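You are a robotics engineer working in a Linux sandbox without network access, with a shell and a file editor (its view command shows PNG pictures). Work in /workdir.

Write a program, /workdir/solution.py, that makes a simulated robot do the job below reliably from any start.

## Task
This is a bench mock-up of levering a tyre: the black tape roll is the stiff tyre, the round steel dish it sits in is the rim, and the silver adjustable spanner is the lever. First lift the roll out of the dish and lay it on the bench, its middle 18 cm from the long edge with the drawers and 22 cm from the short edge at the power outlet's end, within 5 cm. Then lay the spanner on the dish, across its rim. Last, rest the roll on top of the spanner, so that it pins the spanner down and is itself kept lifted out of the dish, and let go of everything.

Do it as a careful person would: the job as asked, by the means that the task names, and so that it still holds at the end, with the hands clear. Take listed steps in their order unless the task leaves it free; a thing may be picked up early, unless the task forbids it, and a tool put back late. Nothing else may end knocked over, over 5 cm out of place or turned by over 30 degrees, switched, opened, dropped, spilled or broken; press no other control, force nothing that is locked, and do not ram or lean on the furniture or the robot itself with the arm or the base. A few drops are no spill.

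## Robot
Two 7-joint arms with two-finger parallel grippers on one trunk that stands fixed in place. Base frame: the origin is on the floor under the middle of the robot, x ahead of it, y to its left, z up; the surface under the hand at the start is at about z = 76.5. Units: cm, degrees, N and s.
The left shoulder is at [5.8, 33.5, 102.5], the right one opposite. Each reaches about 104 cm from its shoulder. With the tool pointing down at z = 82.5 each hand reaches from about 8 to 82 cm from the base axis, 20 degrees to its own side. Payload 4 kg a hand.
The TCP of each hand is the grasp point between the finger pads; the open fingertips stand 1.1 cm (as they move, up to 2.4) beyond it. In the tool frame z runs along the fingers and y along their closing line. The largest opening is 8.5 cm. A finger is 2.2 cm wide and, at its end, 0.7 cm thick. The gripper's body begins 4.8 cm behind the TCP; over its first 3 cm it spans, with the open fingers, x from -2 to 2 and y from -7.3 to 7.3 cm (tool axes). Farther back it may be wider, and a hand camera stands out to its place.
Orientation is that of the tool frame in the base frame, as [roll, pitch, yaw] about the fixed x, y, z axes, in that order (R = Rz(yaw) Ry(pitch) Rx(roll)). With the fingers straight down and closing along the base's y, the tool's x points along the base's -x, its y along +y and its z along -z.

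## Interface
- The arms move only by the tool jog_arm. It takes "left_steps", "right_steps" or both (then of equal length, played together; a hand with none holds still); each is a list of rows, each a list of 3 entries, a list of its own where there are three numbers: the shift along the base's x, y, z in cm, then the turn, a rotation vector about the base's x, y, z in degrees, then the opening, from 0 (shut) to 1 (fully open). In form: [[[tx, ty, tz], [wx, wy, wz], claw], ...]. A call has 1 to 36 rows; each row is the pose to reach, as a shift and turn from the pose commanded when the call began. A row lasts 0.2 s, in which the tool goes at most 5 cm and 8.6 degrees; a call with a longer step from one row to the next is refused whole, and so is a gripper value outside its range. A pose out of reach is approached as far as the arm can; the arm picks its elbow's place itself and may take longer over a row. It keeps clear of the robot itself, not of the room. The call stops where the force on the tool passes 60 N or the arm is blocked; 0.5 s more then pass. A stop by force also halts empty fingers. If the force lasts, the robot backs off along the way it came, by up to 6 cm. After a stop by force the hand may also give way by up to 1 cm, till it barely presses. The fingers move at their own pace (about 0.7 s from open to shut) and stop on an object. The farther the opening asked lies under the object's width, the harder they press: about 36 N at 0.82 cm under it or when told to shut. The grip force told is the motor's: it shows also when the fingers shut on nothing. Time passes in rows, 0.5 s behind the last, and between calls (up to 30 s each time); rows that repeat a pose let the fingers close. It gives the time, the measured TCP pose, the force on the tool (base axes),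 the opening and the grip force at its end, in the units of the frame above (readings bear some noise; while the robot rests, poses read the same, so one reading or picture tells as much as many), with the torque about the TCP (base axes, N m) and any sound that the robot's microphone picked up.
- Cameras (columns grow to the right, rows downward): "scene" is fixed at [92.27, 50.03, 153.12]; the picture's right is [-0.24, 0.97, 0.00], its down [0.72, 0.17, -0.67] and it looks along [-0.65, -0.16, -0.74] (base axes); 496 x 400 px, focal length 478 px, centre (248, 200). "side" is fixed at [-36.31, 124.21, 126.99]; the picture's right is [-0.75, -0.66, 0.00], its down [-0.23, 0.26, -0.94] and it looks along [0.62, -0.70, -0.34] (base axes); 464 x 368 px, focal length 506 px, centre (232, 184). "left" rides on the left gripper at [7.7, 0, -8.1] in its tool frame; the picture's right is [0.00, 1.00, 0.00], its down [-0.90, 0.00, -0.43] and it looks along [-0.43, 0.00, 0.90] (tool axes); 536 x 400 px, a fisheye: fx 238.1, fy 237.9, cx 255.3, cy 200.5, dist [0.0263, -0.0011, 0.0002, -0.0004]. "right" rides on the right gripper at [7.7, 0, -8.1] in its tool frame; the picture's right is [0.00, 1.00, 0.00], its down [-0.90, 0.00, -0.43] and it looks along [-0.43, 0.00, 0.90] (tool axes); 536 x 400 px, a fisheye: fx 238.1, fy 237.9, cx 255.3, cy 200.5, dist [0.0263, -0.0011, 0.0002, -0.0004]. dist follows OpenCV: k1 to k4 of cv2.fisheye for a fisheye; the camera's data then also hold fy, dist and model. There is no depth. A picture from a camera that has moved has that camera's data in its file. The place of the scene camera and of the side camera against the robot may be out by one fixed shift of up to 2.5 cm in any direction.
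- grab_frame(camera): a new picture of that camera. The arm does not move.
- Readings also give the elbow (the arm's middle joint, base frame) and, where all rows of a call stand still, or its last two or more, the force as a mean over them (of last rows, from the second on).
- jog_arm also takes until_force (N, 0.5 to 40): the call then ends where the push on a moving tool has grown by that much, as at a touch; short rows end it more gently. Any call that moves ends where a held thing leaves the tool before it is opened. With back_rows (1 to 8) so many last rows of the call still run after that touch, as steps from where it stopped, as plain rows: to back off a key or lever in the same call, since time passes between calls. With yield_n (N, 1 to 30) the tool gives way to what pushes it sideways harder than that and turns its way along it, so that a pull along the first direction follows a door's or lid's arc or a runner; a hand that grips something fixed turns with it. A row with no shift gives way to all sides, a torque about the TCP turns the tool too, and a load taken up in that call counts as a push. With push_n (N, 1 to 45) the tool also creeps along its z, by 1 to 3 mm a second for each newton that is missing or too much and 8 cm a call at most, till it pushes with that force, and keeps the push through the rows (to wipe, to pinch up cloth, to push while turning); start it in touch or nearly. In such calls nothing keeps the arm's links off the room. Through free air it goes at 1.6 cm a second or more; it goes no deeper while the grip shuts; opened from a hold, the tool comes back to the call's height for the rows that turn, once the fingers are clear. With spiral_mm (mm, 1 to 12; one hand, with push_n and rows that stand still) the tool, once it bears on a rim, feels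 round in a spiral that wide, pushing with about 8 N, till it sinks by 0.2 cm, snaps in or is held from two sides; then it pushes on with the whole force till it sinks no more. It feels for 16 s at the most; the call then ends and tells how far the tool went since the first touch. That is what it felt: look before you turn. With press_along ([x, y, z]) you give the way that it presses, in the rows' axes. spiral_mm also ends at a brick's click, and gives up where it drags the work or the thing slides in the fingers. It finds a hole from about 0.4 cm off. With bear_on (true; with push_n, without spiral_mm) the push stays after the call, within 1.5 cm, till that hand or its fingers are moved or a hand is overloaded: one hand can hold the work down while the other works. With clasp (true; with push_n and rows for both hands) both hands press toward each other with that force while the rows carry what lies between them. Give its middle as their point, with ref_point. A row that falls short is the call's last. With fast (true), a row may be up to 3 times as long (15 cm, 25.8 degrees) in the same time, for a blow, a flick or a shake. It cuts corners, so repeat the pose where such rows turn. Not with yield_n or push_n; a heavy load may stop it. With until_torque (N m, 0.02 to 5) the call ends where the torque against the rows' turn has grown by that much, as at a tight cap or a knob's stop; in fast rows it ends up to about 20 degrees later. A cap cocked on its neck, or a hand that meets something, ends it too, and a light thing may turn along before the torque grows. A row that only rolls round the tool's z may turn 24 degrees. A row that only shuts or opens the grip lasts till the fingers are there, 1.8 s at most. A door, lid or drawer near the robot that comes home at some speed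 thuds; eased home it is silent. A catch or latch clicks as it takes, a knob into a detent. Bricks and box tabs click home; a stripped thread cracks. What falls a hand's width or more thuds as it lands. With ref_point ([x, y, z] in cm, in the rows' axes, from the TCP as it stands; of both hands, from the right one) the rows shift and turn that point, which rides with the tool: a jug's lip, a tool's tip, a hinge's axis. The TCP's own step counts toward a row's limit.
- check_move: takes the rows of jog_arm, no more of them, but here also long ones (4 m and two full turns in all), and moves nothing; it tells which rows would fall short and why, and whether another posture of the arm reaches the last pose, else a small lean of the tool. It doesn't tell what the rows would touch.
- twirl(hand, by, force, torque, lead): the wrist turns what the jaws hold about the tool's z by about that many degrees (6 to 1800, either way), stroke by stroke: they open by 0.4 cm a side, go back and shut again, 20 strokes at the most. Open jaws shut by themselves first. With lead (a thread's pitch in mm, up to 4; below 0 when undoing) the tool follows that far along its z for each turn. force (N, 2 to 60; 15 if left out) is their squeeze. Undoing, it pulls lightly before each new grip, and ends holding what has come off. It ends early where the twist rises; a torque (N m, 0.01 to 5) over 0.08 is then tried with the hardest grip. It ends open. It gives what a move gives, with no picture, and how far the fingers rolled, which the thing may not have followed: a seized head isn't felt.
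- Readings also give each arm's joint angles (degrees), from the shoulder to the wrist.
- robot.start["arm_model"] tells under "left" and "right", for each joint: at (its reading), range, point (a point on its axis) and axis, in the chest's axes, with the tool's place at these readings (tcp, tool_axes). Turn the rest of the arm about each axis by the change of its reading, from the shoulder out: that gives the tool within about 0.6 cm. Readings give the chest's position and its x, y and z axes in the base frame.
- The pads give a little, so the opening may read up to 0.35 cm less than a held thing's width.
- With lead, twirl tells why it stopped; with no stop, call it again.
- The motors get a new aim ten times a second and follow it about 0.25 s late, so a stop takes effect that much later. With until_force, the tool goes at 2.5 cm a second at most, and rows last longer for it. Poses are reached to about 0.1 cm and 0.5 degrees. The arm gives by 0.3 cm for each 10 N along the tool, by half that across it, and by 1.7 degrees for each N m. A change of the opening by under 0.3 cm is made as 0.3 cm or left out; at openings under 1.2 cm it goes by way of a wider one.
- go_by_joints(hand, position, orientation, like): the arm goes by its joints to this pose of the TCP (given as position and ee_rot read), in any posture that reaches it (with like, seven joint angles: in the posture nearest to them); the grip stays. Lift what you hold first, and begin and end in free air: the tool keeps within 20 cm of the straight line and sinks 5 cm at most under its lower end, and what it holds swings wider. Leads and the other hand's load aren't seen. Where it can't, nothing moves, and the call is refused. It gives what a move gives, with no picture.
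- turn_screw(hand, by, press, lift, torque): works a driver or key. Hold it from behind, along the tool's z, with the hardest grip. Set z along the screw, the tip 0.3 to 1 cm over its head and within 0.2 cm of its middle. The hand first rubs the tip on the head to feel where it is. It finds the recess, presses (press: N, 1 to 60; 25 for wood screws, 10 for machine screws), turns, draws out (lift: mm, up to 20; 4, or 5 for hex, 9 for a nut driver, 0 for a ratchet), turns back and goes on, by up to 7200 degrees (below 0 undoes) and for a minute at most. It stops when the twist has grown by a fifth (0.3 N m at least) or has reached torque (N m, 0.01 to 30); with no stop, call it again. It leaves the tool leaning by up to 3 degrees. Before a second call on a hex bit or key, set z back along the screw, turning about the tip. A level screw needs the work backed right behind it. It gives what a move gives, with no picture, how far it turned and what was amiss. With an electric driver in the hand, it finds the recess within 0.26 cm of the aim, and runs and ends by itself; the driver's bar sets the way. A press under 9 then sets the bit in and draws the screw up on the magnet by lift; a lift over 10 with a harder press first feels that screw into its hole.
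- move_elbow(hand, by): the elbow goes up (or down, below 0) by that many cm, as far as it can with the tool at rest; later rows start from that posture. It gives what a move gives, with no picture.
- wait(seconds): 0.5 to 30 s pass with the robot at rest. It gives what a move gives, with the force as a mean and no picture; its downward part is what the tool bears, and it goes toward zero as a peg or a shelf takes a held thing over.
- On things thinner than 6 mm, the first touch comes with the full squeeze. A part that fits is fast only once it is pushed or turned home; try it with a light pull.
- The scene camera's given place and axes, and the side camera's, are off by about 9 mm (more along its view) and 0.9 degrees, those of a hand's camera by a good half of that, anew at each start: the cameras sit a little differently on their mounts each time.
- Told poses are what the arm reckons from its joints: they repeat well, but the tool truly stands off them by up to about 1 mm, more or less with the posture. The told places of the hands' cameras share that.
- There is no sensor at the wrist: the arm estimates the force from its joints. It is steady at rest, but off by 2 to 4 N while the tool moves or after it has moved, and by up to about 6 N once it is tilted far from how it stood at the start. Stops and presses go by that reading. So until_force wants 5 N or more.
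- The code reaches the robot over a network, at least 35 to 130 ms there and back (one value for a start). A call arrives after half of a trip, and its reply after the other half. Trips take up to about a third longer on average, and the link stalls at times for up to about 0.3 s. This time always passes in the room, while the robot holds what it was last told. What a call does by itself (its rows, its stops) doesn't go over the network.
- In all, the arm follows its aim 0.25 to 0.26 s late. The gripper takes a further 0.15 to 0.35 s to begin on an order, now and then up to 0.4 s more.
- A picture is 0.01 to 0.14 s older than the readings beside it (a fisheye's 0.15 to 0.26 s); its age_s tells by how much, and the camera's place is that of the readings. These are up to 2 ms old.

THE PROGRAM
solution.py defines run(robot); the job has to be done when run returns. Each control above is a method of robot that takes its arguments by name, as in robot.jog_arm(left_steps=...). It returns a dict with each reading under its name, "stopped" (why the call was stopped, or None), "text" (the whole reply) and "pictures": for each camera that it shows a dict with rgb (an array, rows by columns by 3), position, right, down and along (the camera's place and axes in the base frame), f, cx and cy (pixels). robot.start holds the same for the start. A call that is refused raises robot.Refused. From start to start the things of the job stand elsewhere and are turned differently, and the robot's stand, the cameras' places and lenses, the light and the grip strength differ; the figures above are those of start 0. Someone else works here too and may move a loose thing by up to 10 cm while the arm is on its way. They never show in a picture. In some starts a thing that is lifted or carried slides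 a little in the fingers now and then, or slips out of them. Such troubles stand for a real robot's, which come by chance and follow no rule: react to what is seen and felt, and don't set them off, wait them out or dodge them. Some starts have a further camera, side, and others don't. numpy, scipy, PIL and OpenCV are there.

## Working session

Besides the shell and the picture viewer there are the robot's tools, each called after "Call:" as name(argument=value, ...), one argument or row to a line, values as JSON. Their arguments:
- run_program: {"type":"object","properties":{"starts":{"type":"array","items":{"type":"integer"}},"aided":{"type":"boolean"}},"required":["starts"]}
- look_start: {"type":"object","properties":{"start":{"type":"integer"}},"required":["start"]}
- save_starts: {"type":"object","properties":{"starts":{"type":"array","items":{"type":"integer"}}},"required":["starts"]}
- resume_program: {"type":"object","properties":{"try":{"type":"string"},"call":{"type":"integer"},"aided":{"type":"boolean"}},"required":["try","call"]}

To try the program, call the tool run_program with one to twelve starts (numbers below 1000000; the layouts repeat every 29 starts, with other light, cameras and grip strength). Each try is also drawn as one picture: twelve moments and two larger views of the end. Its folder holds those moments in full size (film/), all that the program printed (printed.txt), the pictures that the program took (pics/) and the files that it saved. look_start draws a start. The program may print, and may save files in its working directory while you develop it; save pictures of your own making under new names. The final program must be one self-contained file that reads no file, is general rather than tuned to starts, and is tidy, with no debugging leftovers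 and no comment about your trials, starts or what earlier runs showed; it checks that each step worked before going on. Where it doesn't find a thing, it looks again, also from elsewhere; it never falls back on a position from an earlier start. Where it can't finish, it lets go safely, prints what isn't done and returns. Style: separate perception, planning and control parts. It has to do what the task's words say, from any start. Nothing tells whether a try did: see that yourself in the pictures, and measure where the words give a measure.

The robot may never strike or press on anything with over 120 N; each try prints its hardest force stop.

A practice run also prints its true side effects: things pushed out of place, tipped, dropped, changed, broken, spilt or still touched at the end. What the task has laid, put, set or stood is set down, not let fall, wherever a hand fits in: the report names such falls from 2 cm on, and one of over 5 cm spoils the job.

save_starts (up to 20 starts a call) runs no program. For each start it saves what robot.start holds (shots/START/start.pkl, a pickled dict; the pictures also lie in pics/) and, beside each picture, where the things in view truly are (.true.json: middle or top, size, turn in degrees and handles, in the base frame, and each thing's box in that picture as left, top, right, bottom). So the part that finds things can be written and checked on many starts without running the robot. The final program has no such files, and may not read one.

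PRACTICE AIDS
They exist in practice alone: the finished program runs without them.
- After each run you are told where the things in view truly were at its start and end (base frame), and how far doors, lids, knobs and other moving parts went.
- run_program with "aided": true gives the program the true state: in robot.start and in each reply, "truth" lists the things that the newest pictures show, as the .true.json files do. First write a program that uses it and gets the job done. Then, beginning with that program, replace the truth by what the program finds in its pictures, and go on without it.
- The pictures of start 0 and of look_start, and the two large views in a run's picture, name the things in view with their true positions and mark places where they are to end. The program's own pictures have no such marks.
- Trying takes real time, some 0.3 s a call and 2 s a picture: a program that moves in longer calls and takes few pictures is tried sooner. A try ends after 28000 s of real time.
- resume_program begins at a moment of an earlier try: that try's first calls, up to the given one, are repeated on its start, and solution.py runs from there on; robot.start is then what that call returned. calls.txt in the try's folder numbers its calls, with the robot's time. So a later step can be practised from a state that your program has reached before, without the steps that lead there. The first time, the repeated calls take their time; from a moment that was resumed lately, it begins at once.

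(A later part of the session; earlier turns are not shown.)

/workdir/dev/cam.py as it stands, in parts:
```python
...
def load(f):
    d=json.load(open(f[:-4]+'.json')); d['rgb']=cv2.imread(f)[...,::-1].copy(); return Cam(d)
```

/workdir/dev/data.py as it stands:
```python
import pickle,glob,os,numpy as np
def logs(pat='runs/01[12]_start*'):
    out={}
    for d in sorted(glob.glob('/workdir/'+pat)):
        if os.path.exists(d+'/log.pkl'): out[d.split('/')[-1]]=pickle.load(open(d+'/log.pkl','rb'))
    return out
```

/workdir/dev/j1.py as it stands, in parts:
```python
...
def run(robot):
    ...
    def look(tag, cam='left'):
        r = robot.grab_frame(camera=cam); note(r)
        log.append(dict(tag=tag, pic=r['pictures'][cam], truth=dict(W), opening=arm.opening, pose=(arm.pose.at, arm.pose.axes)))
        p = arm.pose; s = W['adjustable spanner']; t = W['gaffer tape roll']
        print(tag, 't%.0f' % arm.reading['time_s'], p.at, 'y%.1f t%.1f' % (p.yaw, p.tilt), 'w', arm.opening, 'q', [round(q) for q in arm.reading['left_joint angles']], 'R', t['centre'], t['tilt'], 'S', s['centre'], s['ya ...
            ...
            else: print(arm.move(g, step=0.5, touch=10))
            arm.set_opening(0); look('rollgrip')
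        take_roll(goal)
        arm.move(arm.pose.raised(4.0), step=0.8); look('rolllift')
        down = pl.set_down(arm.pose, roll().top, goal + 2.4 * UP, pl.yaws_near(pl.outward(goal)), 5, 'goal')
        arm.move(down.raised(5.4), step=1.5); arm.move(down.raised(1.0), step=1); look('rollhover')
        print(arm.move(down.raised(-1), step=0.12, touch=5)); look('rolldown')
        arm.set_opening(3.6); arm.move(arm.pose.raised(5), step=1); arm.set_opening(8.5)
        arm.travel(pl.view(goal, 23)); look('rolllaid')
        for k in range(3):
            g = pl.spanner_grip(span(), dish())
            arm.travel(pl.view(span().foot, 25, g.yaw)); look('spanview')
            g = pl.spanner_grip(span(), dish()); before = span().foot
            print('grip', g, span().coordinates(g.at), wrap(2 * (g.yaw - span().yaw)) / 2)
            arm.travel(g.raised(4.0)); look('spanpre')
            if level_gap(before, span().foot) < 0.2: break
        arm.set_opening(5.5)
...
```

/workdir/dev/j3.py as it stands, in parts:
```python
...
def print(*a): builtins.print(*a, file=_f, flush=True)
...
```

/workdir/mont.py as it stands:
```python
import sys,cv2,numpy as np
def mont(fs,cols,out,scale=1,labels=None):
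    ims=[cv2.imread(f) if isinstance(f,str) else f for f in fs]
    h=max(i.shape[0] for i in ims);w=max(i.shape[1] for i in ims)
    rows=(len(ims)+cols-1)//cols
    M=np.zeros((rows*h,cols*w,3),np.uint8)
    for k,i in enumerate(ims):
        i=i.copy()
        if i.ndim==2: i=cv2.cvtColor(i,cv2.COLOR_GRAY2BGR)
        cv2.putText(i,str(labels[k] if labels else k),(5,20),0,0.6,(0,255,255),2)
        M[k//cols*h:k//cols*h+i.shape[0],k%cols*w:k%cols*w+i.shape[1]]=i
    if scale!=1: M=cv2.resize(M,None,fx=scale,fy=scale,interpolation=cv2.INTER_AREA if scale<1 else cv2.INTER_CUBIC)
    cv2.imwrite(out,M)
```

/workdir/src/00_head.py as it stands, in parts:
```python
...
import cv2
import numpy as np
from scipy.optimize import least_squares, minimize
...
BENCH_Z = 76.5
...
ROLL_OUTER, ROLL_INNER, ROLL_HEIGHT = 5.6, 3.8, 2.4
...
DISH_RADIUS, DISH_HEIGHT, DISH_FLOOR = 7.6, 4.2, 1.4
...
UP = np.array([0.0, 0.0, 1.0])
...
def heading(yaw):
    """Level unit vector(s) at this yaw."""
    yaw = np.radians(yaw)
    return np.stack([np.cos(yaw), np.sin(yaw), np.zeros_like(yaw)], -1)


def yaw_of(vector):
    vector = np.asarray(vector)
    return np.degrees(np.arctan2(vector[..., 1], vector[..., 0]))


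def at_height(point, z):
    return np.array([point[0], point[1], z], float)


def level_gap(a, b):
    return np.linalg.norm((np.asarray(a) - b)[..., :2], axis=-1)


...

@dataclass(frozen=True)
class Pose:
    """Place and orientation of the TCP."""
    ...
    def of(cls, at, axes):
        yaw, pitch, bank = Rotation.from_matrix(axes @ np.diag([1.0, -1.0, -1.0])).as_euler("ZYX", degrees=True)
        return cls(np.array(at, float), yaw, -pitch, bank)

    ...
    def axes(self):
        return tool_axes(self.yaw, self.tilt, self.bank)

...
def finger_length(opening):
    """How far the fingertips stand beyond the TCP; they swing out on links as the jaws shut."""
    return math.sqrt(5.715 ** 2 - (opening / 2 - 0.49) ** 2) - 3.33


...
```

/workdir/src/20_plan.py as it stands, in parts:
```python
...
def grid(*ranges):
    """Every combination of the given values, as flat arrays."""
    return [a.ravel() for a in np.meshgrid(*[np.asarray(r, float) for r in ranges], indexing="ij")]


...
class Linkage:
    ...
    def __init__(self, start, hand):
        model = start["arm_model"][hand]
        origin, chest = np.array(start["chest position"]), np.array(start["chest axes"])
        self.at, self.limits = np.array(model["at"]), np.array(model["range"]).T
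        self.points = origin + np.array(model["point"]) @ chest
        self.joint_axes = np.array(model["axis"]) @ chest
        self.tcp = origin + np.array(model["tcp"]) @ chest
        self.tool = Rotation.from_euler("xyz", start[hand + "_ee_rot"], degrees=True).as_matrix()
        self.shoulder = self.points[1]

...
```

View /workdir/v/a.png

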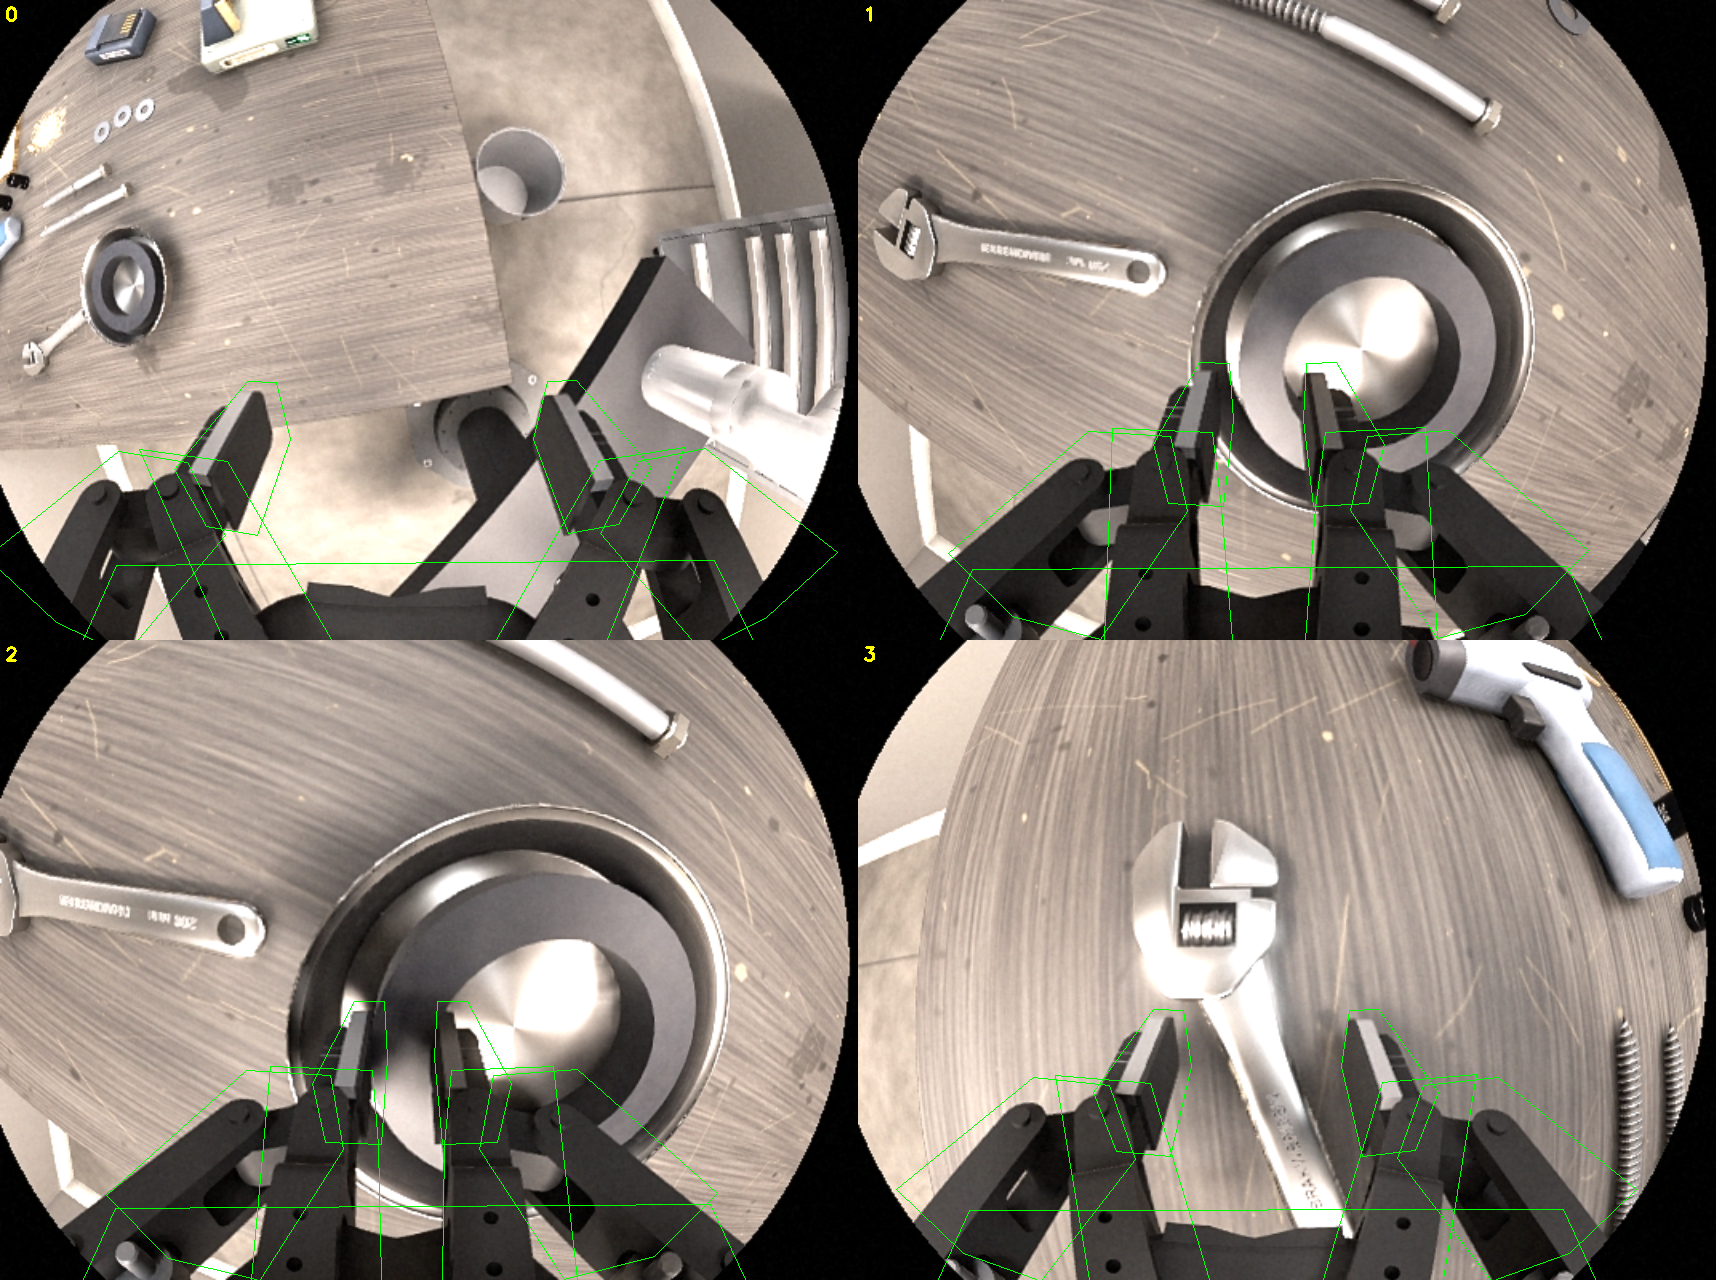

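```bash
cd /workdir && python3 - <<'E'
s=open('src/00_head.py').read()
i=s.index('@dataclass(frozen=True)\nclass Ring:')
s=s[:i]+'''def hand_hulls(opening):
    """Convex pieces, in the tool frame, that together cover what the hand camera sees of the hand."""
    tip, half = finger_length(opening), opening / 2
    pieces = [[(1.2, half - 0.1, half + 0.9, tip + 0.1), (1.2, half - 0.1, half + 1.8, tip - 3.8)],
              [(1.5, half, half + 2.6, tip - 3.6), (2.0, 0.6, 2.2, -7.5)],
              [(1.5, half + 1.0, half + 3.2, tip - 3.8), (1.5, half + 2.5, half + 5.0, tip - 8.0)],
              [(3.2, 0.0, 4.0, -6.5), (3.2, 0.0, 4.0, -9.0)]]
    return [np.array([(sx * x, sy * y, z) for x, near, far, z in piece for sx in (-1, 1) for y in (near, far)])
            for piece in pieces for sy in (-1, 1)]


@dataclass(frozen=True)
class Placement:
    """Where a thing is: the middle of its underside, its axes, and how well the pictures bear that out."""
    foot: np.ndarray
    axes: np.ndarray
    score: float = 0.0

    @classmethod
    def level(cls, foot, yaw=0.0, score=0.0):
        return cls(np.array(foot, float), Rotation.from_euler("z", yaw, degrees=True).as_matrix(), score)

    @property
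    def yaw(self):
        return float(yaw_of(self.axes[:, 0]))

    @property
    def lean(self):
        return math.degrees(math.acos(min(1.0, abs(self.axes[2, 2]))))

    def point(self, x=0.0, y=0.0, z=0.0):
        return self.foot + np.stack(np.broadcast_arrays(x, y, z), -1) @ self.axes.T

    def local(self, point):
        return (point - self.foot) @ self.axes

    def nudged(self, change):
        """Shifted by change[:3] and turned by the rotation vector change[3:], both in its own axes."""
        turn = Rotation.from_rotvec(change[3:], degrees=True).as_matrix()
        return replace(self, foot=self.point(*change[:3]), axes=self.axes @ turn)


'''
open('src/00_head.py','w').write(s)
E
cat > src/10_see.py <<'E'
# ======================================================================================
# Perception: pictures, edge models, and fitting the one to the other
# ======================================================================================

class Camera:
    """Projects points of the base frame into a picture."""

    def __init__(self, picture):
        left, _, right = np.linalg.svd(np.array([picture["right"], picture["down"], picture["along"]]).T)
        self.told = Placement(np.array(picture["position"], float), left @ right)
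        self.focal = np.array([picture["f"], picture.get("fy", picture["f"])])
        self.centre = np.array([picture["cx"], picture["cy"]])
        self.fisheye = picture.get("dist")
        self.place = self.told

    def remount(self, offset):
        """Allow for a camera that sits off its told place by this shift and turn."""
        self.place = self.told.nudged(offset)

    def project(self, points):
        local = self.place.local(points)
        flat, depth = local[..., :2], local[..., 2:]
        if self.fisheye is None:
            return flat / np.maximum(depth, 1e-3) * self.focal + self.centre
        radius = np.linalg.norm(flat, axis=-1, keepdims=True) + 1e-9
        angle = np.arctan2(radius, depth)
        bent = angle * np.polyval(np.r_[self.fisheye[::-1], 1.0], np.minimum(angle, 1.6) ** 2)
        return flat * bent / radius * self.focal + self.centre


def sample(image, pixels):
    flat = pixels.reshape(pixels.shape[0], -1, 2).astype(np.float32)
    values = cv2.remap(image, flat[..., 0], flat[..., 1], cv2.INTER_LINEAR, borderMode=cv2.BORDER_CONSTANT)
    return values.reshape(pixels.shape[:-1] + image.shape[2:])


def slopes(image):
    """Brightness gradient as complex numbers, per pixel."""
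    return (cv2.Scharr(image, cv2.CV_32F, 1, 0) + 1j * cv2.Scharr(image, cv2.CV_32F, 0, 1)) / 32.0


class View:
    """A grey picture, its camera, and the part of it that the hand does not hide."""

    def __init__(self, picture, hand=None, opening=None):
        self.camera = Camera(picture)
        self.grey = cv2.GaussianBlur(np.asarray(picture["rgb"], np.float32).mean(-1), (0, 0), 0.7)
        height, width = self.grey.shape
        self.clear = np.zeros((height, width), np.float32)
        self.clear[3:-3, 3:-3] = 1.0
        if hand is not None:
            rows, columns = np.mgrid[:height, :width]
            self.clear[np.hypot(columns - width / 2, rows - height / 2) > width / 2 - 10] = 0.0
            for hull in hand_hulls(opening):
                pixels = self.camera.project(hand.at + hull @ hand.axes.T)
                cv2.fillConvexPoly(self.clear, cv2.convexHull(pixels.astype(np.int32)), 0.0)
        slope = slopes(self.grey)
        self.slope = np.dstack([slope.real, slope.imag])
        self.faint = 1.5 * np.median(np.abs(slope)[self.clear > 0])

    def shows(self, points):
        return sample(self.clear, self.camera.project(points)) > 0.99

    def from_above(self, points):
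        """Brightness and visibility at a grid of points."""
        pixels = self.camera.project(points)
        return sample(self.grey, pixels), sample(self.clear, pixels) > 0.99


@dataclass(frozen=True)
class Edges:
    """Points on a thing's edges in its own frame, with the level direction out of the material at each.

    An edge counts when its wall faces the camera (if facing is set) or is turned away (if averted is).
    Where shaded is set, that wall, when seen, is darker than the top face.
    """
    points: np.ndarray
    outward: np.ndarray
    facing: np.ndarray
    averted: np.ndarray
    shaded: np.ndarray

    @classmethod
    def along(cls, corners, heights, facing=True, averted=True, shaded=False, spacing=0.35):
        """Edges along a path that has the material on its left."""
        corners = np.column_stack([corners, np.broadcast_to(heights, len(corners))])
        run = np.r_[0.0, np.cumsum(level_gap(corners[1:], corners[:-1]))]
        marks = np.linspace(0.0, run[-1], max(2, round(run[-1] / spacing)) + 1)
        path = np.column_stack([np.interp(marks, run, column) for column in corners.T])
        outward = np.cross(np.diff(path, axis=0), UP)
        outward /= np.linalg.norm(outward, axis=1, keepdims=True)
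        return cls((path[1:] + path[:-1]) / 2, outward, *[np.full(len(outward), f) for f in (facing, averted, shaded)])

    def __add__(self, other):
        return Edges(*[np.concatenate(pair) for pair in zip(vars(self).values(), vars(other).values())])

    def only(self, chosen):
        return Edges(*[column[chosen] for column in vars(self).values()])

    def seen_from(self, eye):
        """The edges that show from a point of the thing's frame; shaded then marks the walls in sight."""
        faces = np.sum(self.outward * (eye - self.points), axis=1) > 0.0
        return replace(self, shaded=self.shaded & faces).only(np.where(faces, self.facing, self.averted))


def circle(radius, hole=False, centre=(0.0, 0.0)):
    return centre + radius * heading(np.linspace(0.0, -360.0 if hole else 360.0, 181))[:, :2]


ROLL_EDGES = (Edges.along(circle(ROLL_OUTER), ROLL_HEIGHT, shaded=True)
              + Edges.along(circle(ROLL_INNER, hole=True), ROLL_HEIGHT, shaded=True, spacing=0.24)
              + Edges.along(circle(ROLL_OUTER), 0.0, averted=False, spacing=0.7)
              + Edges.along(circle(ROLL_INNER, hole=True), 0.0, averted=False, spacing=0.7))
DISH_EDGES = (Edges.along(circle(7.55), DISH_HEIGHT - 0.2)
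              + Edges.along(circle(7.15, hole=True), DISH_HEIGHT - 0.2))


class Trace:
    """The edges of a placed thing as one view should show them."""

    def __init__(self, view, edges, placement):
        edges = edges.seen_from(placement.local(view.camera.place.foot))
        shown = view.shows(placement.point(*edges.points.T))
        self.view, self.edges, self.share = view, edges.only(shown), shown.mean()
        self.pixels = self.project(placement)
        run = view.camera.project(placement.point(*(self.edges.points + 0.05 * np.cross(UP, self.edges.outward)).T))
        run = (run - self.pixels) / (np.linalg.norm(run - self.pixels, axis=1, keepdims=True) + 1e-9)
        self.run, self.across = run, run[:, ::-1] * [-1.0, 1.0]

    def project(self, placement):
        return self.view.camera.project(placement.point(*self.edges.points.T))

    def _steps(self, offsets):
        """Strength of the brightness step across the edge, and of the slope along it, at these offsets."""
        pixels = self.pixels[:, None] + offsets[:, None] * self.across[:, None]
        slope = sum(sample(self.view.slope, pixels + k * self.run[:, None]) for k in (-1.5, 0.0, 1.5)) / 3.0
        step, stray = np.sum(slope * self.across[:, None], -1), np.sum(slope * self.run[:, None], -1)
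        return np.where(self.edges.shaded[:, None], np.maximum(-step, 0.0), np.abs(step)), stray

    def matches(self, reach):
        """Pixels of the nearest clear step within reach of each edge point, and how sure each is."""
        offsets = np.arange(-reach - 0.25, reach + 0.26, 0.25)
        step, stray = self._steps(offsets)
        peak = (step[:, 1:-1] > step[:, :-2]) & (step[:, 1:-1] >= step[:, 2:])
        step, stray, offsets = step[:, 1:-1], stray[:, 1:-1], offsets[1:-1]
        sure = peak * step ** 2 / (step ** 2 + 4.0 * stray ** 2 + self.view.faint ** 2)
        best = np.argmax(sure * step ** 0.3 * np.exp(-(offsets / reach) ** 2), axis=1)
        return self.pixels + offsets[best, None] * self.across, sure[np.arange(len(best)), best]


def traces_of(views, edges, placement):
    shown = [view for view in views if view.shows(placement.point(*edges.points.T)).mean() > 0.15]
    return [Trace(view, edges, placement) for view in shown]


def support(views, edges, placement):
    """The share of the edges that the pictures show right where the placement puts them."""
    traces = traces_of(views, edges, placement)
    if not traces:
        return 0.0
    return np.concatenate([t.matches(1.0)[1] for t in traces]).mean() * min(1.0, 2.0 * max(t.share for t in traces))


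def fit(views, edges, guess, play, reaches=(5.0, 3.0, 2.0, 1.5), mount_play=None):
    """Moves a placement, within its play (cm and degrees, own axes), till its edges lie on the pictures'.

    With mount_play the views' common offset on their mount is found too, and given as a second result.
    """
    spread = np.r_[play, np.zeros(6) if mount_play is None else mount_play]
    free, change = spread > 0, np.zeros(12)

    def apply(values):
        change[free] = values * spread[free]
        if mount_play is not None:
            for view in views:
                view.camera.remount(change[6:])
        return guess.nudged(change[:6])

    values = np.zeros(free.sum())
    for reach in reaches:
        traces = traces_of(views, edges, apply(values))
        found = [trace.matches(reach) for trace in traces]

        def misfit(trial):
            placement, parts = apply(trial), [trial]
            for trace, (pixels, sure) in zip(traces, found):
                off = np.sum((trace.project(placement) - pixels) * trace.across, axis=1) / (0.3 * reach)
                parts.append(sure * np.sign(off) * np.sqrt(np.log1p(off ** 2)))
            return np.concatenate(parts)

        values = least_squares(misfit, values, max_nfev=8).x
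    placement = apply(values)
    placement = replace(placement, score=support(views, edges, placement))
    return placement if mount_play is None else (placement, change[6:])


def search(view, edges, middle, half_width, yaws=(0.0,), count=3, cell=0.25):
    """The likeliest level placements of a thing, at the middle's height and within half_width of it."""
    height = float(np.median(edges.points[:, 2]))
    margin = round(np.linalg.norm(edges.points[:, :2], axis=1).max() * 1.3 / cell)
    size = cv2.getOptimalDFTSize(2 * (round(half_width / cell) + margin))
    marks = (np.arange(size) - size // 2) * cell
    grey, clear = view.from_above(middle + np.stack(np.broadcast_arrays(marks, marks[:, None], height), -1))
    if clear.sum() < 100:
        return []
    slope = slopes(cv2.GaussianBlur(grey, (0, 0), 0.6)) * cv2.erode(clear.astype(np.uint8), np.ones((5, 5)))
    field = slope ** 2 / (np.abs(slope) ** 2 + (2.5 * np.median(np.abs(slope)[clear])) ** 2 + 1e-6)
    spectrum = scipy.fft.fft2(field.astype(np.complex64))
    best, best_yaw = np.full((size, size), -1.0), np.zeros((size, size))
    eye = view.camera.place.foot - middle
    for yaw in yaws:
        turned = Placement.level(np.zeros(3), yaw)
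        seen = edges.seen_from(turned.local(eye))
        points, outward = turned.point(*seen.points.T), turned.point(*seen.outward.T)
        points = points + (eye - points) * ((height - points[:, 2:]) / (eye[2] - points[:, 2:]))
        template = np.zeros((size, size), np.complex64)
        columns, rows = np.rint(points[:, :2] / cell).astype(int).T
        np.add.at(template, (rows, columns), (outward[:, 0] + 1j * outward[:, 1]) ** 2 / len(points))
        score = scipy.fft.ifft2(spectrum * np.conj(scipy.fft.fft2(template))).real
        best_yaw[score > best] = yaw
        best = np.maximum(best, score)
    best[np.maximum(np.abs(marks), np.abs(marks[:, None])) > half_width] = -1.0
    found = []
    for _ in range(count):
        row, column = np.unravel_index(np.argmax(best), best.shape)
        found.append(Placement.level(middle + [marks[column], marks[row], 0.0], best_yaw[row, column], best[row, column]))
        best[np.hypot(marks - marks[column], marks[:, None] - marks[row]) < 1.0] = -1.0
    return found


E
sed -i 's/^import numpy as np$/import numpy as np\nimport scipy.fft/' src/00_head.py
cat > dev/t.py <<'E'
import sys,time,json,pickle,glob; sys.path[:0]=['/workdir','/workdir/dev']
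from mont import mont
from data import logs
for f in sorted(glob.glob('/workdir/src/[01]*.py')): exec(compile(open(f).read(),f,'exec'))
np.set_printoptions(precision=2,suppress=True,linewidth=160)
R,S,D,B='gaffer tape roll','adjustable spanner','steel parts dish','workbench front'
def tr(l,n):
    t=(l['truth'] if 'truth' in l else l)[n]; return Placement.level(np.array(t['centre'])-[0,0,{R:1.2,S:.8,D:2.1}[n]],t['yaw'])
def view(l,mount=None):
    v=View(l['pic'],Pose.of(*l['pose']),l['opening']) if 'dist' in l['pic'] else View(l['pic'])
    v.rgb=l['pic']['rgb']
    if mount is not None and 'dist' in l['pic']: v.camera.remount(mount)
    return v
def draw(v,items,z=2,crop=None,gain=None):
    im=v.rgb[...,::-1].copy(); im=cv2.convertScaleAbs(im,alpha=gain or 100/np.median(v.grey[v.clear>0]))
    im=cv2.resize(im,None,fx=z,fy=z,interpolation=cv2.INTER_CUBIC)
    c=None
    for e,p in items:
        if not v.shows(p.point(*e.points.T)).mean()>.1: continue
        t=Trace(v,e,p); s=t.matches(1.0)[1]
        for q,w in zip(t.pixels,s): cv2.circle(im,tuple(np.rint((q+.5)*z-.5).astype(int)),1,(0,255,0) if w>.4 else (0,0,255),-1)
        if c is None: c=(t.pixels.min(0)+t.pixels.max(0))/2*z
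    if crop and c is not None:
        x,y=np.clip(c-crop/2,0,np.array(im.shape[1::-1])-crop).astype(int); im=im[y:y+crop,x:x+crop]
    return im
def shot(i):
    s=pickle.load(open(f'/workdir/shots/{i}/start.pkl','rb'))
    T={}
    for f in glob.glob(f'/workdir/shots/{i}/pics/*.true.json'):
        j=json.load(open(f)); j=j if isinstance(j,list) else j.get('things',j)
        for t in j: T[t['name']]=t
    return s,T
E
cat > dev/p1.py <<'E'
from t import *
both=ROLL_EDGES.only(ROLL_EDGES.points[:,2]>1)
both=replace(both,points=both.points+[0,0,DISH_FLOOR])+DISH_EDGES
for i in range(40):
    s,T=shot(i); out=[]
    for cam in ['scene','side']:
        if cam not in s['pictures']: continue
        v=View(s['pictures'][cam]); t0=time.time()
        c=search(v,both,np.array([60,10,BENCH_Z]),55)
        out.append(f"{cam} {(c[0].foot-tr(T,D).foot)[:2]} {[round(float(x.score),2) for x in c]} {time.time()-t0:.2f}")
    print(i,*out)
E
cd dev && python3 p1.py
```

```text
0 scene [-0.5 -2. ] [0.77, 0.55, 0.54] 0.04 side [ 2.25 -0.75] [0.46, 0.43, 0.38] 0.03
1 scene [-0.35  0.45] [0.67, 0.54, 0.49] 0.03 side [ 5.4 -6.8] [0.31, 0.29, 0.28] 0.03
2 scene [-1.6   0.45] [0.68, 0.54, 0.47] 0.03 side [-3.6  2.2] [0.72, 0.49, 0.48] 0.03
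3 scene [-0.35 -1.3 ] [0.7, 0.52, 0.5] 0.03 side [-1.35 -0.05] [0.73, 0.54, 0.47] 0.03
4 scene [-0.1 -0.3] [0.75, 0.6, 0.58] 0.03 side [-4.85  2.7 ] [0.67, 0.49, 0.48] 0.03
5 scene [0.65 1.7 ] [0.62, 0.56, 0.47] 0.03 side [0.9 0.2] [0.41, 0.4, 0.34] 0.03
6 scene [ 0.4 -0.8] [0.66, 0.51, 0.49] 0.03 side [ 0.4 -5.8] [0.27, 0.23, 0.22] 0.03
7 scene [-2.35 -2.3 ] [0.59, 0.45, 0.41] 0.03 side [-2.1   1.95] [0.72, 0.53, 0.5] 0.03
8 scene [0.65 1.45] [0.7, 0.52, 0.47] 0.03 side [-1.35 -0.8 ] [0.63, 0.42, 0.42] 0.03
9 scene [-1.  1.] [0.66, 0.52, 0.41] 0.03 side [-0.75 -0.75] [0.76, 0.49, 0.47] 0.03
10 scene [ 0.4 -1.8] [0.72, 0.5, 0.49] 0.03 side [ 3.15 -2.55] [0.33, 0.27, 0.24] 0.03
11 scene [0.4  1.45] [0.76, 0.61, 0.59] 0.03 side [-0.85  1.45] [0.63, 0.62, 0.5] 0.03
12 scene [-0.35  0.7 ] [0.66, 0.52, 0.44] 0.03 side [ 0.65 -1.3 ] [0.43, 0.39, 0.35] 0.03
13 scene [-4.1  -0.55] [0.67, 0.42, 0.42] 0.03 side [-2.35  1.45] [0.74, 0.51, 0.51] 0.03
14 scene [-0.85  0.7 ] [0.67, 0.48, 0.46] 0.03 side [0.15 3.45] [0.69, 0.5, 0.48] 0.03
15 scene [ 0.15 -0.05] [0.72, 0.52, 0.48] 0.03 side [-2.6   2.45] [0.67, 0.46, 0.39] 0.03
16 scene [1.65 2.7 ] [0.68, 0.54, 0.48] 0.03 side [ 0.15 -3.3 ] [0.53, 0.42, 0.37] 0.03
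17 scene [0.8  0.95] [0.78, 0.59, 0.57] 0.03 side [-1.2   1.95] [0.6, 0.54, 0.5] 0.03
18 scene [ 0.15 -2.05] [0.73, 0.5, 0.49] 0.03 side [-2.1  1.2] [0.75, 0.46, 0.45] 0.03
19 scene [-0.6  -0.05] [0.68, 0.57, 0.51] 0.03 side [-2.35  1.7 ] [0.71, 0.56, 0.46] 0.03
20 scene [ 0.   -0.25] [0.67, 0.54, 0.53] 0.03 side [ 3.25 -1.75] [0.48, 0.44, 0.38] 0.03
21 scene [-0.35  0.2 ] [0.76, 0.59, 0.56] 0.03 side [-1.85 -3.05] [0.46, 0.39, 0.35] 0.03
22 scene [0.15 0.45] [0.74, 0.55, 0.49] 0.03 side [0.4  1.45] [0.53, 0.47, 0.38] 0.03
23 scene [0.4 0.3] [0.57, 0.44, 0.41] 0.03 side [-2.6   4.55] [0.5, 0.46, 0.44] 0.03
24 scene [-3.1   0.45] [0.69, 0.54, 0.53] 0.03 side [1.4 1.2] [0.51, 0.4, 0.35] 0.03
25 scene [-1.35 -1.05] [0.73, 0.57, 0.5] 0.03 side [ 0.9  -3.05] [0.5, 0.35, 0.33] 0.03
26 scene [-1.6 -1.8] [0.66, 0.43, 0.4] 0.03 side [  1.15 -29.55] [0.29, 0.27, 0.26] 0.03
27 scene [ 1.15 -1.3 ] [0.72, 0.51, 0.48] 0.03 side [ 1.65 -2.3 ] [0.4, 0.37, 0.29] 0.03
28 scene [-1.6   0.55] [0.75, 0.61, 0.59] 0.03 side [4.4  3.05] [0.5, 0.42, 0.4] 0.03
29 scene [-1.75  1.5 ] [0.74, 0.53, 0.5] 0.03 side [-1.   -0.25] [0.49, 0.37, 0.36] 0.03
30 scene [-0.35 -1.3 ] [0.69, 0.48, 0.45] 0.03 side [-1.6   1.95] [0.68, 0.45, 0.44] 0.03
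31 scene [-0.35 -4.05] [0.72, 0.49, 0.49] 0.03 side [-0.6  0.7] [0.72, 0.58, 0.47] 0.03
32 scene [-2.35 -2.55] [0.64, 0.49, 0.45] 0.03 side [-2.6   1.45] [0.59, 0.41, 0.4] 0.03
33 scene [-2.6   0.95] [0.69, 0.55, 0.46] 0.03 side [-1.1  -0.05] [0.73, 0.56, 0.51] 0.03
34 scene [-0.35 -0.8 ] [0.65, 0.54, 0.53] 0.03 side [1.9 3.7] [0.41, 0.39, 0.38] 0.03
35 scene [-2.1  -0.05] [0.63, 0.48, 0.43] 0.03 side [0.15 0.2 ] [0.48, 0.45, 0.34] 0.03
36 scene [-1.6 -0.8] [0.58, 0.42, 0.39] 0.03 side [-0.35 -3.3 ] [0.41, 0.36, 0.31] 0.03
37 scene [ 0.15 -0.8 ] [0.81, 0.57, 0.57] 0.03 side [ 0.4  -1.05] [0.68, 0.56, 0.41] 0.03
38 scene [-1.    1.75] [0.69, 0.51, 0.43] 0.03 side [ 0.75 -1.25] [0.61, 0.5, 0.45] 0.03
39 scene [ 0.9 -0.3] [0.7, 0.53, 0.5] 0.03 side [0.9  2.45] [0.64, 0.47, 0.47] 0.03
```

```bash
cd /workdir && python3 - <<'E'
s=open('src/10_see.py').read()
i=s.index('def fit('); j=s.index('def search(')
s=s[:i]+'''def fit(views, edges, guess, play, reaches=(5.0, 3.0, 2.0, 1.5)):
    """Moves a placement, within its play (cm and degrees, own axes), till its edges lie on the pictures'."""
    basis = np.diag(play)[np.flatnonzero(play)]
    values = np.zeros(len(basis))
    for reach in reaches:
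        traces = traces_of(views, edges, guess.nudged(values @ basis))
        found = [trace.matches(reach) for trace in traces]

        def misfit(trial):
            placement, parts = guess.nudged(trial @ basis), [trial]
            for trace, (pixels, sure) in zip(traces, found):
                off = np.sum((trace.project(placement) - pixels) * trace.across, axis=1) / (0.3 * reach)
                parts.append(sure * np.sign(off) * np.sqrt(np.log1p(off ** 2)))
            return np.concatenate(parts)

        values = least_squares(misfit, values, max_nfev=8).x
    placement = guess.nudged(values @ basis)
    return replace(placement, score=support(views, edges, placement))


'''+s[j:]
s+='''def best_of(placements):
    return max(placements, key=lambda placement: placement.score, default=Placement.level(np.zeros(3)))


def mount_offset(views, roll):
    """How the hand camera sits off its told place, from views of the level roll in the dish.

    Gives the offset, and the roll with a score that says how well the views then agree.
    """
    offset = np.zeros(6)
    for near in (4.0, 0.5):
        seen = [best_of(fit([view], ROLL_EDGES, guess.nudged([0.0, 0.0, rise, 0.0, 0.0, 0.0]), (1, 1, 2, 0, 0, 0))
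                        for guess in search(view, ROLL_EDGES, roll.foot, near, count=2) for rise in (-0.8, 0.0, 0.8))
                for view in views]
        sights = [view.camera.place.local(s.point(z=ROLL_HEIGHT)) for view, s in zip(views, seen)]

        def misfit(values):
            top = at_height(values[6:], roll.foot[2] + ROLL_HEIGHT)
            off = [(view.camera.told.nudged(values[:6]).local(top) - sight) / [0.03, 0.03, 0.12]
                   for view, sight in zip(views, sights)]
            return np.r_[np.ravel(off), values[:6] / 0.5]

        solved = least_squares(misfit, np.r_[offset, roll.foot[:2]]); global DBG; DBG=(solved.fun,[s.score for s in seen])
        offset, roll = solved.x[:6], Placement.level(at_height(solved.x[6:], roll.foot[2]))
        for view in views:
            view.camera.remount(offset)
    return offset, replace(roll, score=min(support([view], ROLL_EDGES, roll) for view in views))


'''
open('src/10_see.py','w').write(s)
E
cat > dev/p2.py <<'E'
from t import *
M={};ims=[]
for n,L in logs().items():
    vs=[view(l) for l in L[:4]]; T=tr(L[0],R); t0=time.time()
    off,roll=mount_offset(vs,Placement.level(T.foot+[1,-1,0])); M[n]=off
    d=fit(vs,DISH_EDGES,Placement.level(roll.foot-[0,0,1.4]),(1,1,1,0,0,0))
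    print(n,off,roll.foot-T.foot,round(roll.score,2),DBG[0][:12],np.array(DBG[1]),'dish',d.foot-tr(L[0],D).foot,round(d.score,2),round(time.time()-t0,1))
    ims.append(draw(vs[3],[(DISH_EDGES,d),(ROLL_EDGES,roll)],2,400))
pickle.dump(M,open('mounts.pkl','wb'))
mont(ims,4,'../v/a.png')
E
cd dev && python3 p2.py
```

```text
Traceback (most recent call last):
  File "/workdir/dev/p2.py", line 7, in <module>
    print(n,off,roll.foot-T.foot,round(roll.score,2),DBG[0][:12],np.array(DBG[1]),'dish',d.foot-tr(L[0],D).foot,round(d.score,2),round(time.time()-t0,1))
                                                     ^^^
NameError: name 'DBG' is not defined
```

View /workdir/v/a.png

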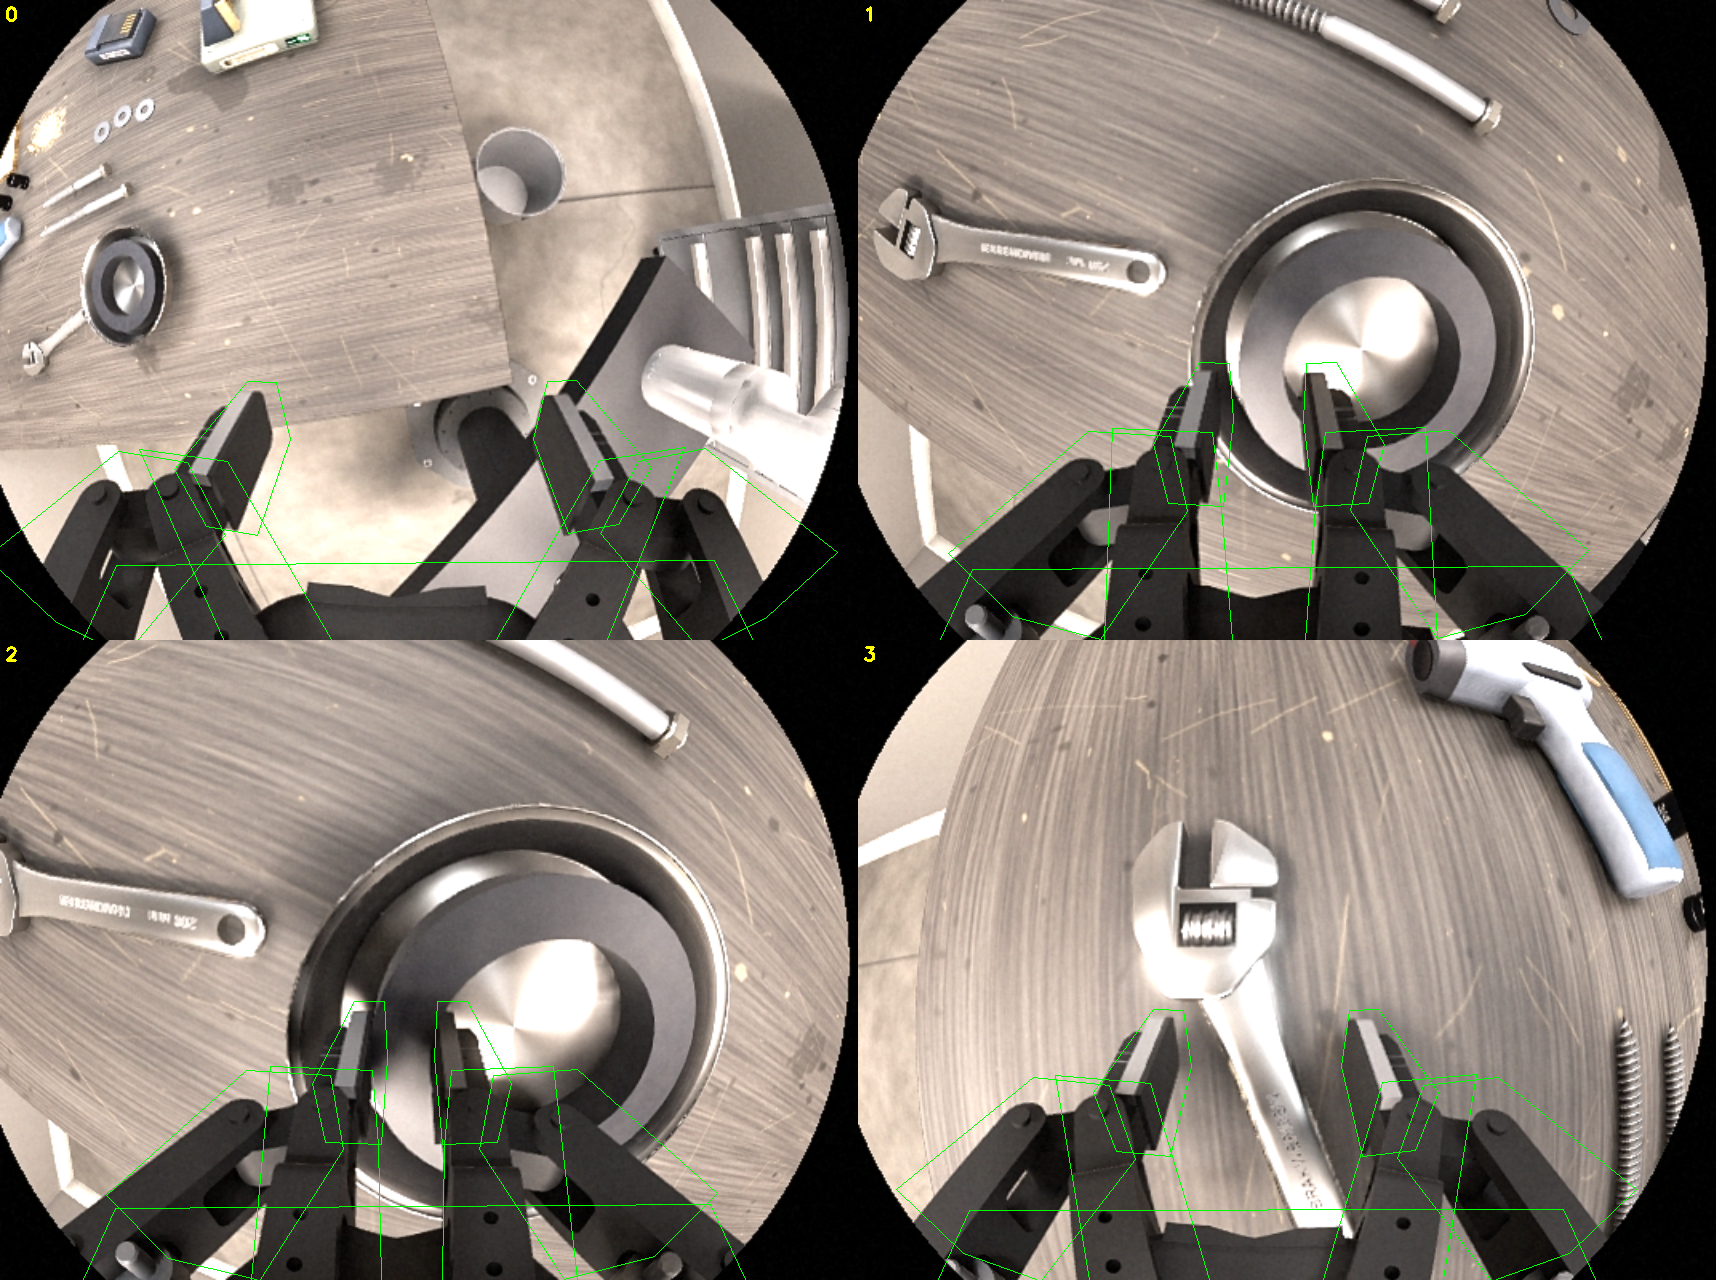

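```bash
cd /workdir/dev && sed -i 's/DBG\[/t.DBG[/g; 1a import t' p2.py && python3 p2.py
```

```text
011_start3 [-0.1  -0.13  0.36 -0.14  0.19  0.03] [-0.25 -0.05  0.  ] 0.62 [ 0.14 -0.    4.91 -0.21 -0.4  -1.68 -0.35 -0.11 -1.03  0.41  0.5  -2.02] [0.63 0.83 0.85 0.82] dish [-0.28 -0.06 -0.46] 0.8 1.0
012_start12 [-0.27 -0.22  0.63  0.16 -0.1  -0.01] [-0.02  0.    0.  ] 0.51 [ 0.01 -0.17  5.7  -0.26 -0.06 -1.54 -0.12  0.13 -1.52  0.34  0.07 -2.34] [0.6  0.88 0.86 0.72] dish [-0.05  0.01 -0.57] 0.76 1.1
012_start17 [-0.01 -0.15 -0.12 -0.43  0.38  0.04] [-0.01  0.08  0.  ] 0.75 [ 0.24  0.07  1.36 -0.32  0.23 -0.19 -0.    0.39 -0.5   0.09 -0.71 -0.73] [0.74 0.87 0.86 0.74] dish [-0.02  0.09 -0.37] 0.83 1.1
012_start20 [-0.62  0.22 -0.02 -0.36  0.17  0.01] [-0.04 -0.17  0.  ] 0.72 [ 0.22  0.15  0.62 -0.03  0.25 -0.07  0.14  0.09  0.05 -0.4  -0.46 -0.6 ] [0.72 0.88 0.81 0.81] dish [-0.04 -0.19 -0.36] 0.74 1.1
012_start24 [ 0.12 -0.49  0.46 -0.75  0.71  0.07] [-0.05 -0.05  0.  ] 0.51 [ 0.37  0.37  6.71 -0.4  -0.14 -2.1  -0.17  0.21 -1.84  0.21 -0.51 -2.56] [0.59 0.79 0.8  0.77] dish [-0.18 -0.01 -0.53] 0.63 1.1
012_start37 [-0.26  0.04  0.52 -0.28 -0.12 -0.02] [-0.07  0.02  0.  ] 0.72 [-0.02  0.13  0.71  0.3  -0.03  0.11  0.14 -0.32 -0.14 -0.46  0.22 -0.43] [0.72 0.89 0.88 0.81] dish [-0.08  0.02 -0.32] 0.8 1.1
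012_start43 [ 0.23  0.09  0.35  0.35 -0.06 -0.01] [0.03 0.   0.  ] 0.72 [-0.07 -0.23  0.58  0.18  0.22 -0.11  0.31 -0.02  0.33 -0.39  0.04 -0.63] [0.72 0.89 0.89 0.75] dish [ 0.03  0.   -0.3 ] 0.8 1.1
012_start52 [0.28 0.5  0.46 0.14 0.29 0.04] [-0.12 -0.09  0.  ] 0.6 [ 0.1  -0.22  1.64 -0.14 -0.25 -0.23 -0.28  0.04 -0.37  0.35  0.49 -0.82] [0.61 0.86 0.82 0.71] dish [-0.14 -0.08 -0.42] 0.75 1.1
012_start57 [-0.39  0.03 -0.84 -0.39  0.46  0.04] [-0.07  0.16  0.  ] 0.66 [ 0.34  0.21  1.04 -0.33 -0.07 -0.17 -0.22  0.21 -0.3   0.17 -0.34 -0.97] [0.68 0.83 0.84 0.76] dish [-0.08  0.16 -0.46] 0.75 1.1
012_start7 [-0.98  0.53  0.44 -0.14  0.59  0.05] [-0.03 -0.1   0.  ] 0.59 [ 0.52 -0.17  5.9  -0.16 -0.1  -1.78 -0.17 -0.04 -1.51 -0.31  0.36 -2.39] [0.61 0.83 0.85 0.81] dish [-0.07 -0.09 -0.53] 0.74 1.1
012_start9 [-0.39  0.25 -0.1  -0.2   0.16  0.  ] [-0.13 -0.14  0.  ] 0.54 [ 0.18 -0.05  5.89 -0.12  0.34 -1.94  0.26  0.18 -1.69 -0.38 -0.44 -2.32] [0.57 0.89 0.87 0.78] dish [-0.23 -0.18 -0.49] 0.74 1.0
```

```bash
cd /workdir/dev && cat > p3.py <<'E'
from t import *
import matplotlib; matplotlib.use('Agg'); import matplotlib.pyplot as plt
M=pickle.load(open('mounts.pkl','rb')); LL=logs()
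fig,ax=plt.subplots(3,3,figsize=(18,11))
for k,n in enumerate(['012_start43','012_start24','012_start9']):
    L=LL[n]
    for j,tag in enumerate(['cal0','cal1','rolllaid']):
        l=[l for l in L if l['tag']==tag][0]; v=view(l,M[n]); T=tr(l,R)
        p=fit([v],ROLL_EDGES,T,(1,1,0,0,0,0))
        r=np.arange(2,8.5,.02); a=heading(np.arange(0,360,2))
        P=p.point(z=2.4)+r[:,None,None]*a[None]
        g=sample(v.rgb.astype(np.float32),v.camera.project(P))
        for c in range(3): ax[k,j].plot(r,np.median(g[...,c],1),'rgb'[c])
        ax[k,j].set_title(f'{n} {tag} {p.foot-T.foot} faint {v.faint:.2f}'); ax[k,j].grid()
        for x in (3.8,5.6,7.15,7.55): ax[k,j].axvline(x,c='k',lw=.5)
plt.tight_layout(); plt.savefig('../v/a.png',dpi=85)
E
python3 p3.py
```

```text
Traceback (most recent call last):
  File "/workdir/dev/p3.py", line 2, in <module>
    import matplotlib; matplotlib.use('Agg'); import matplotlib.pyplot as plt
    ^^^^^^^^^^^^^^^^^
ModuleNotFoundError: No module named 'matplotlib'
```

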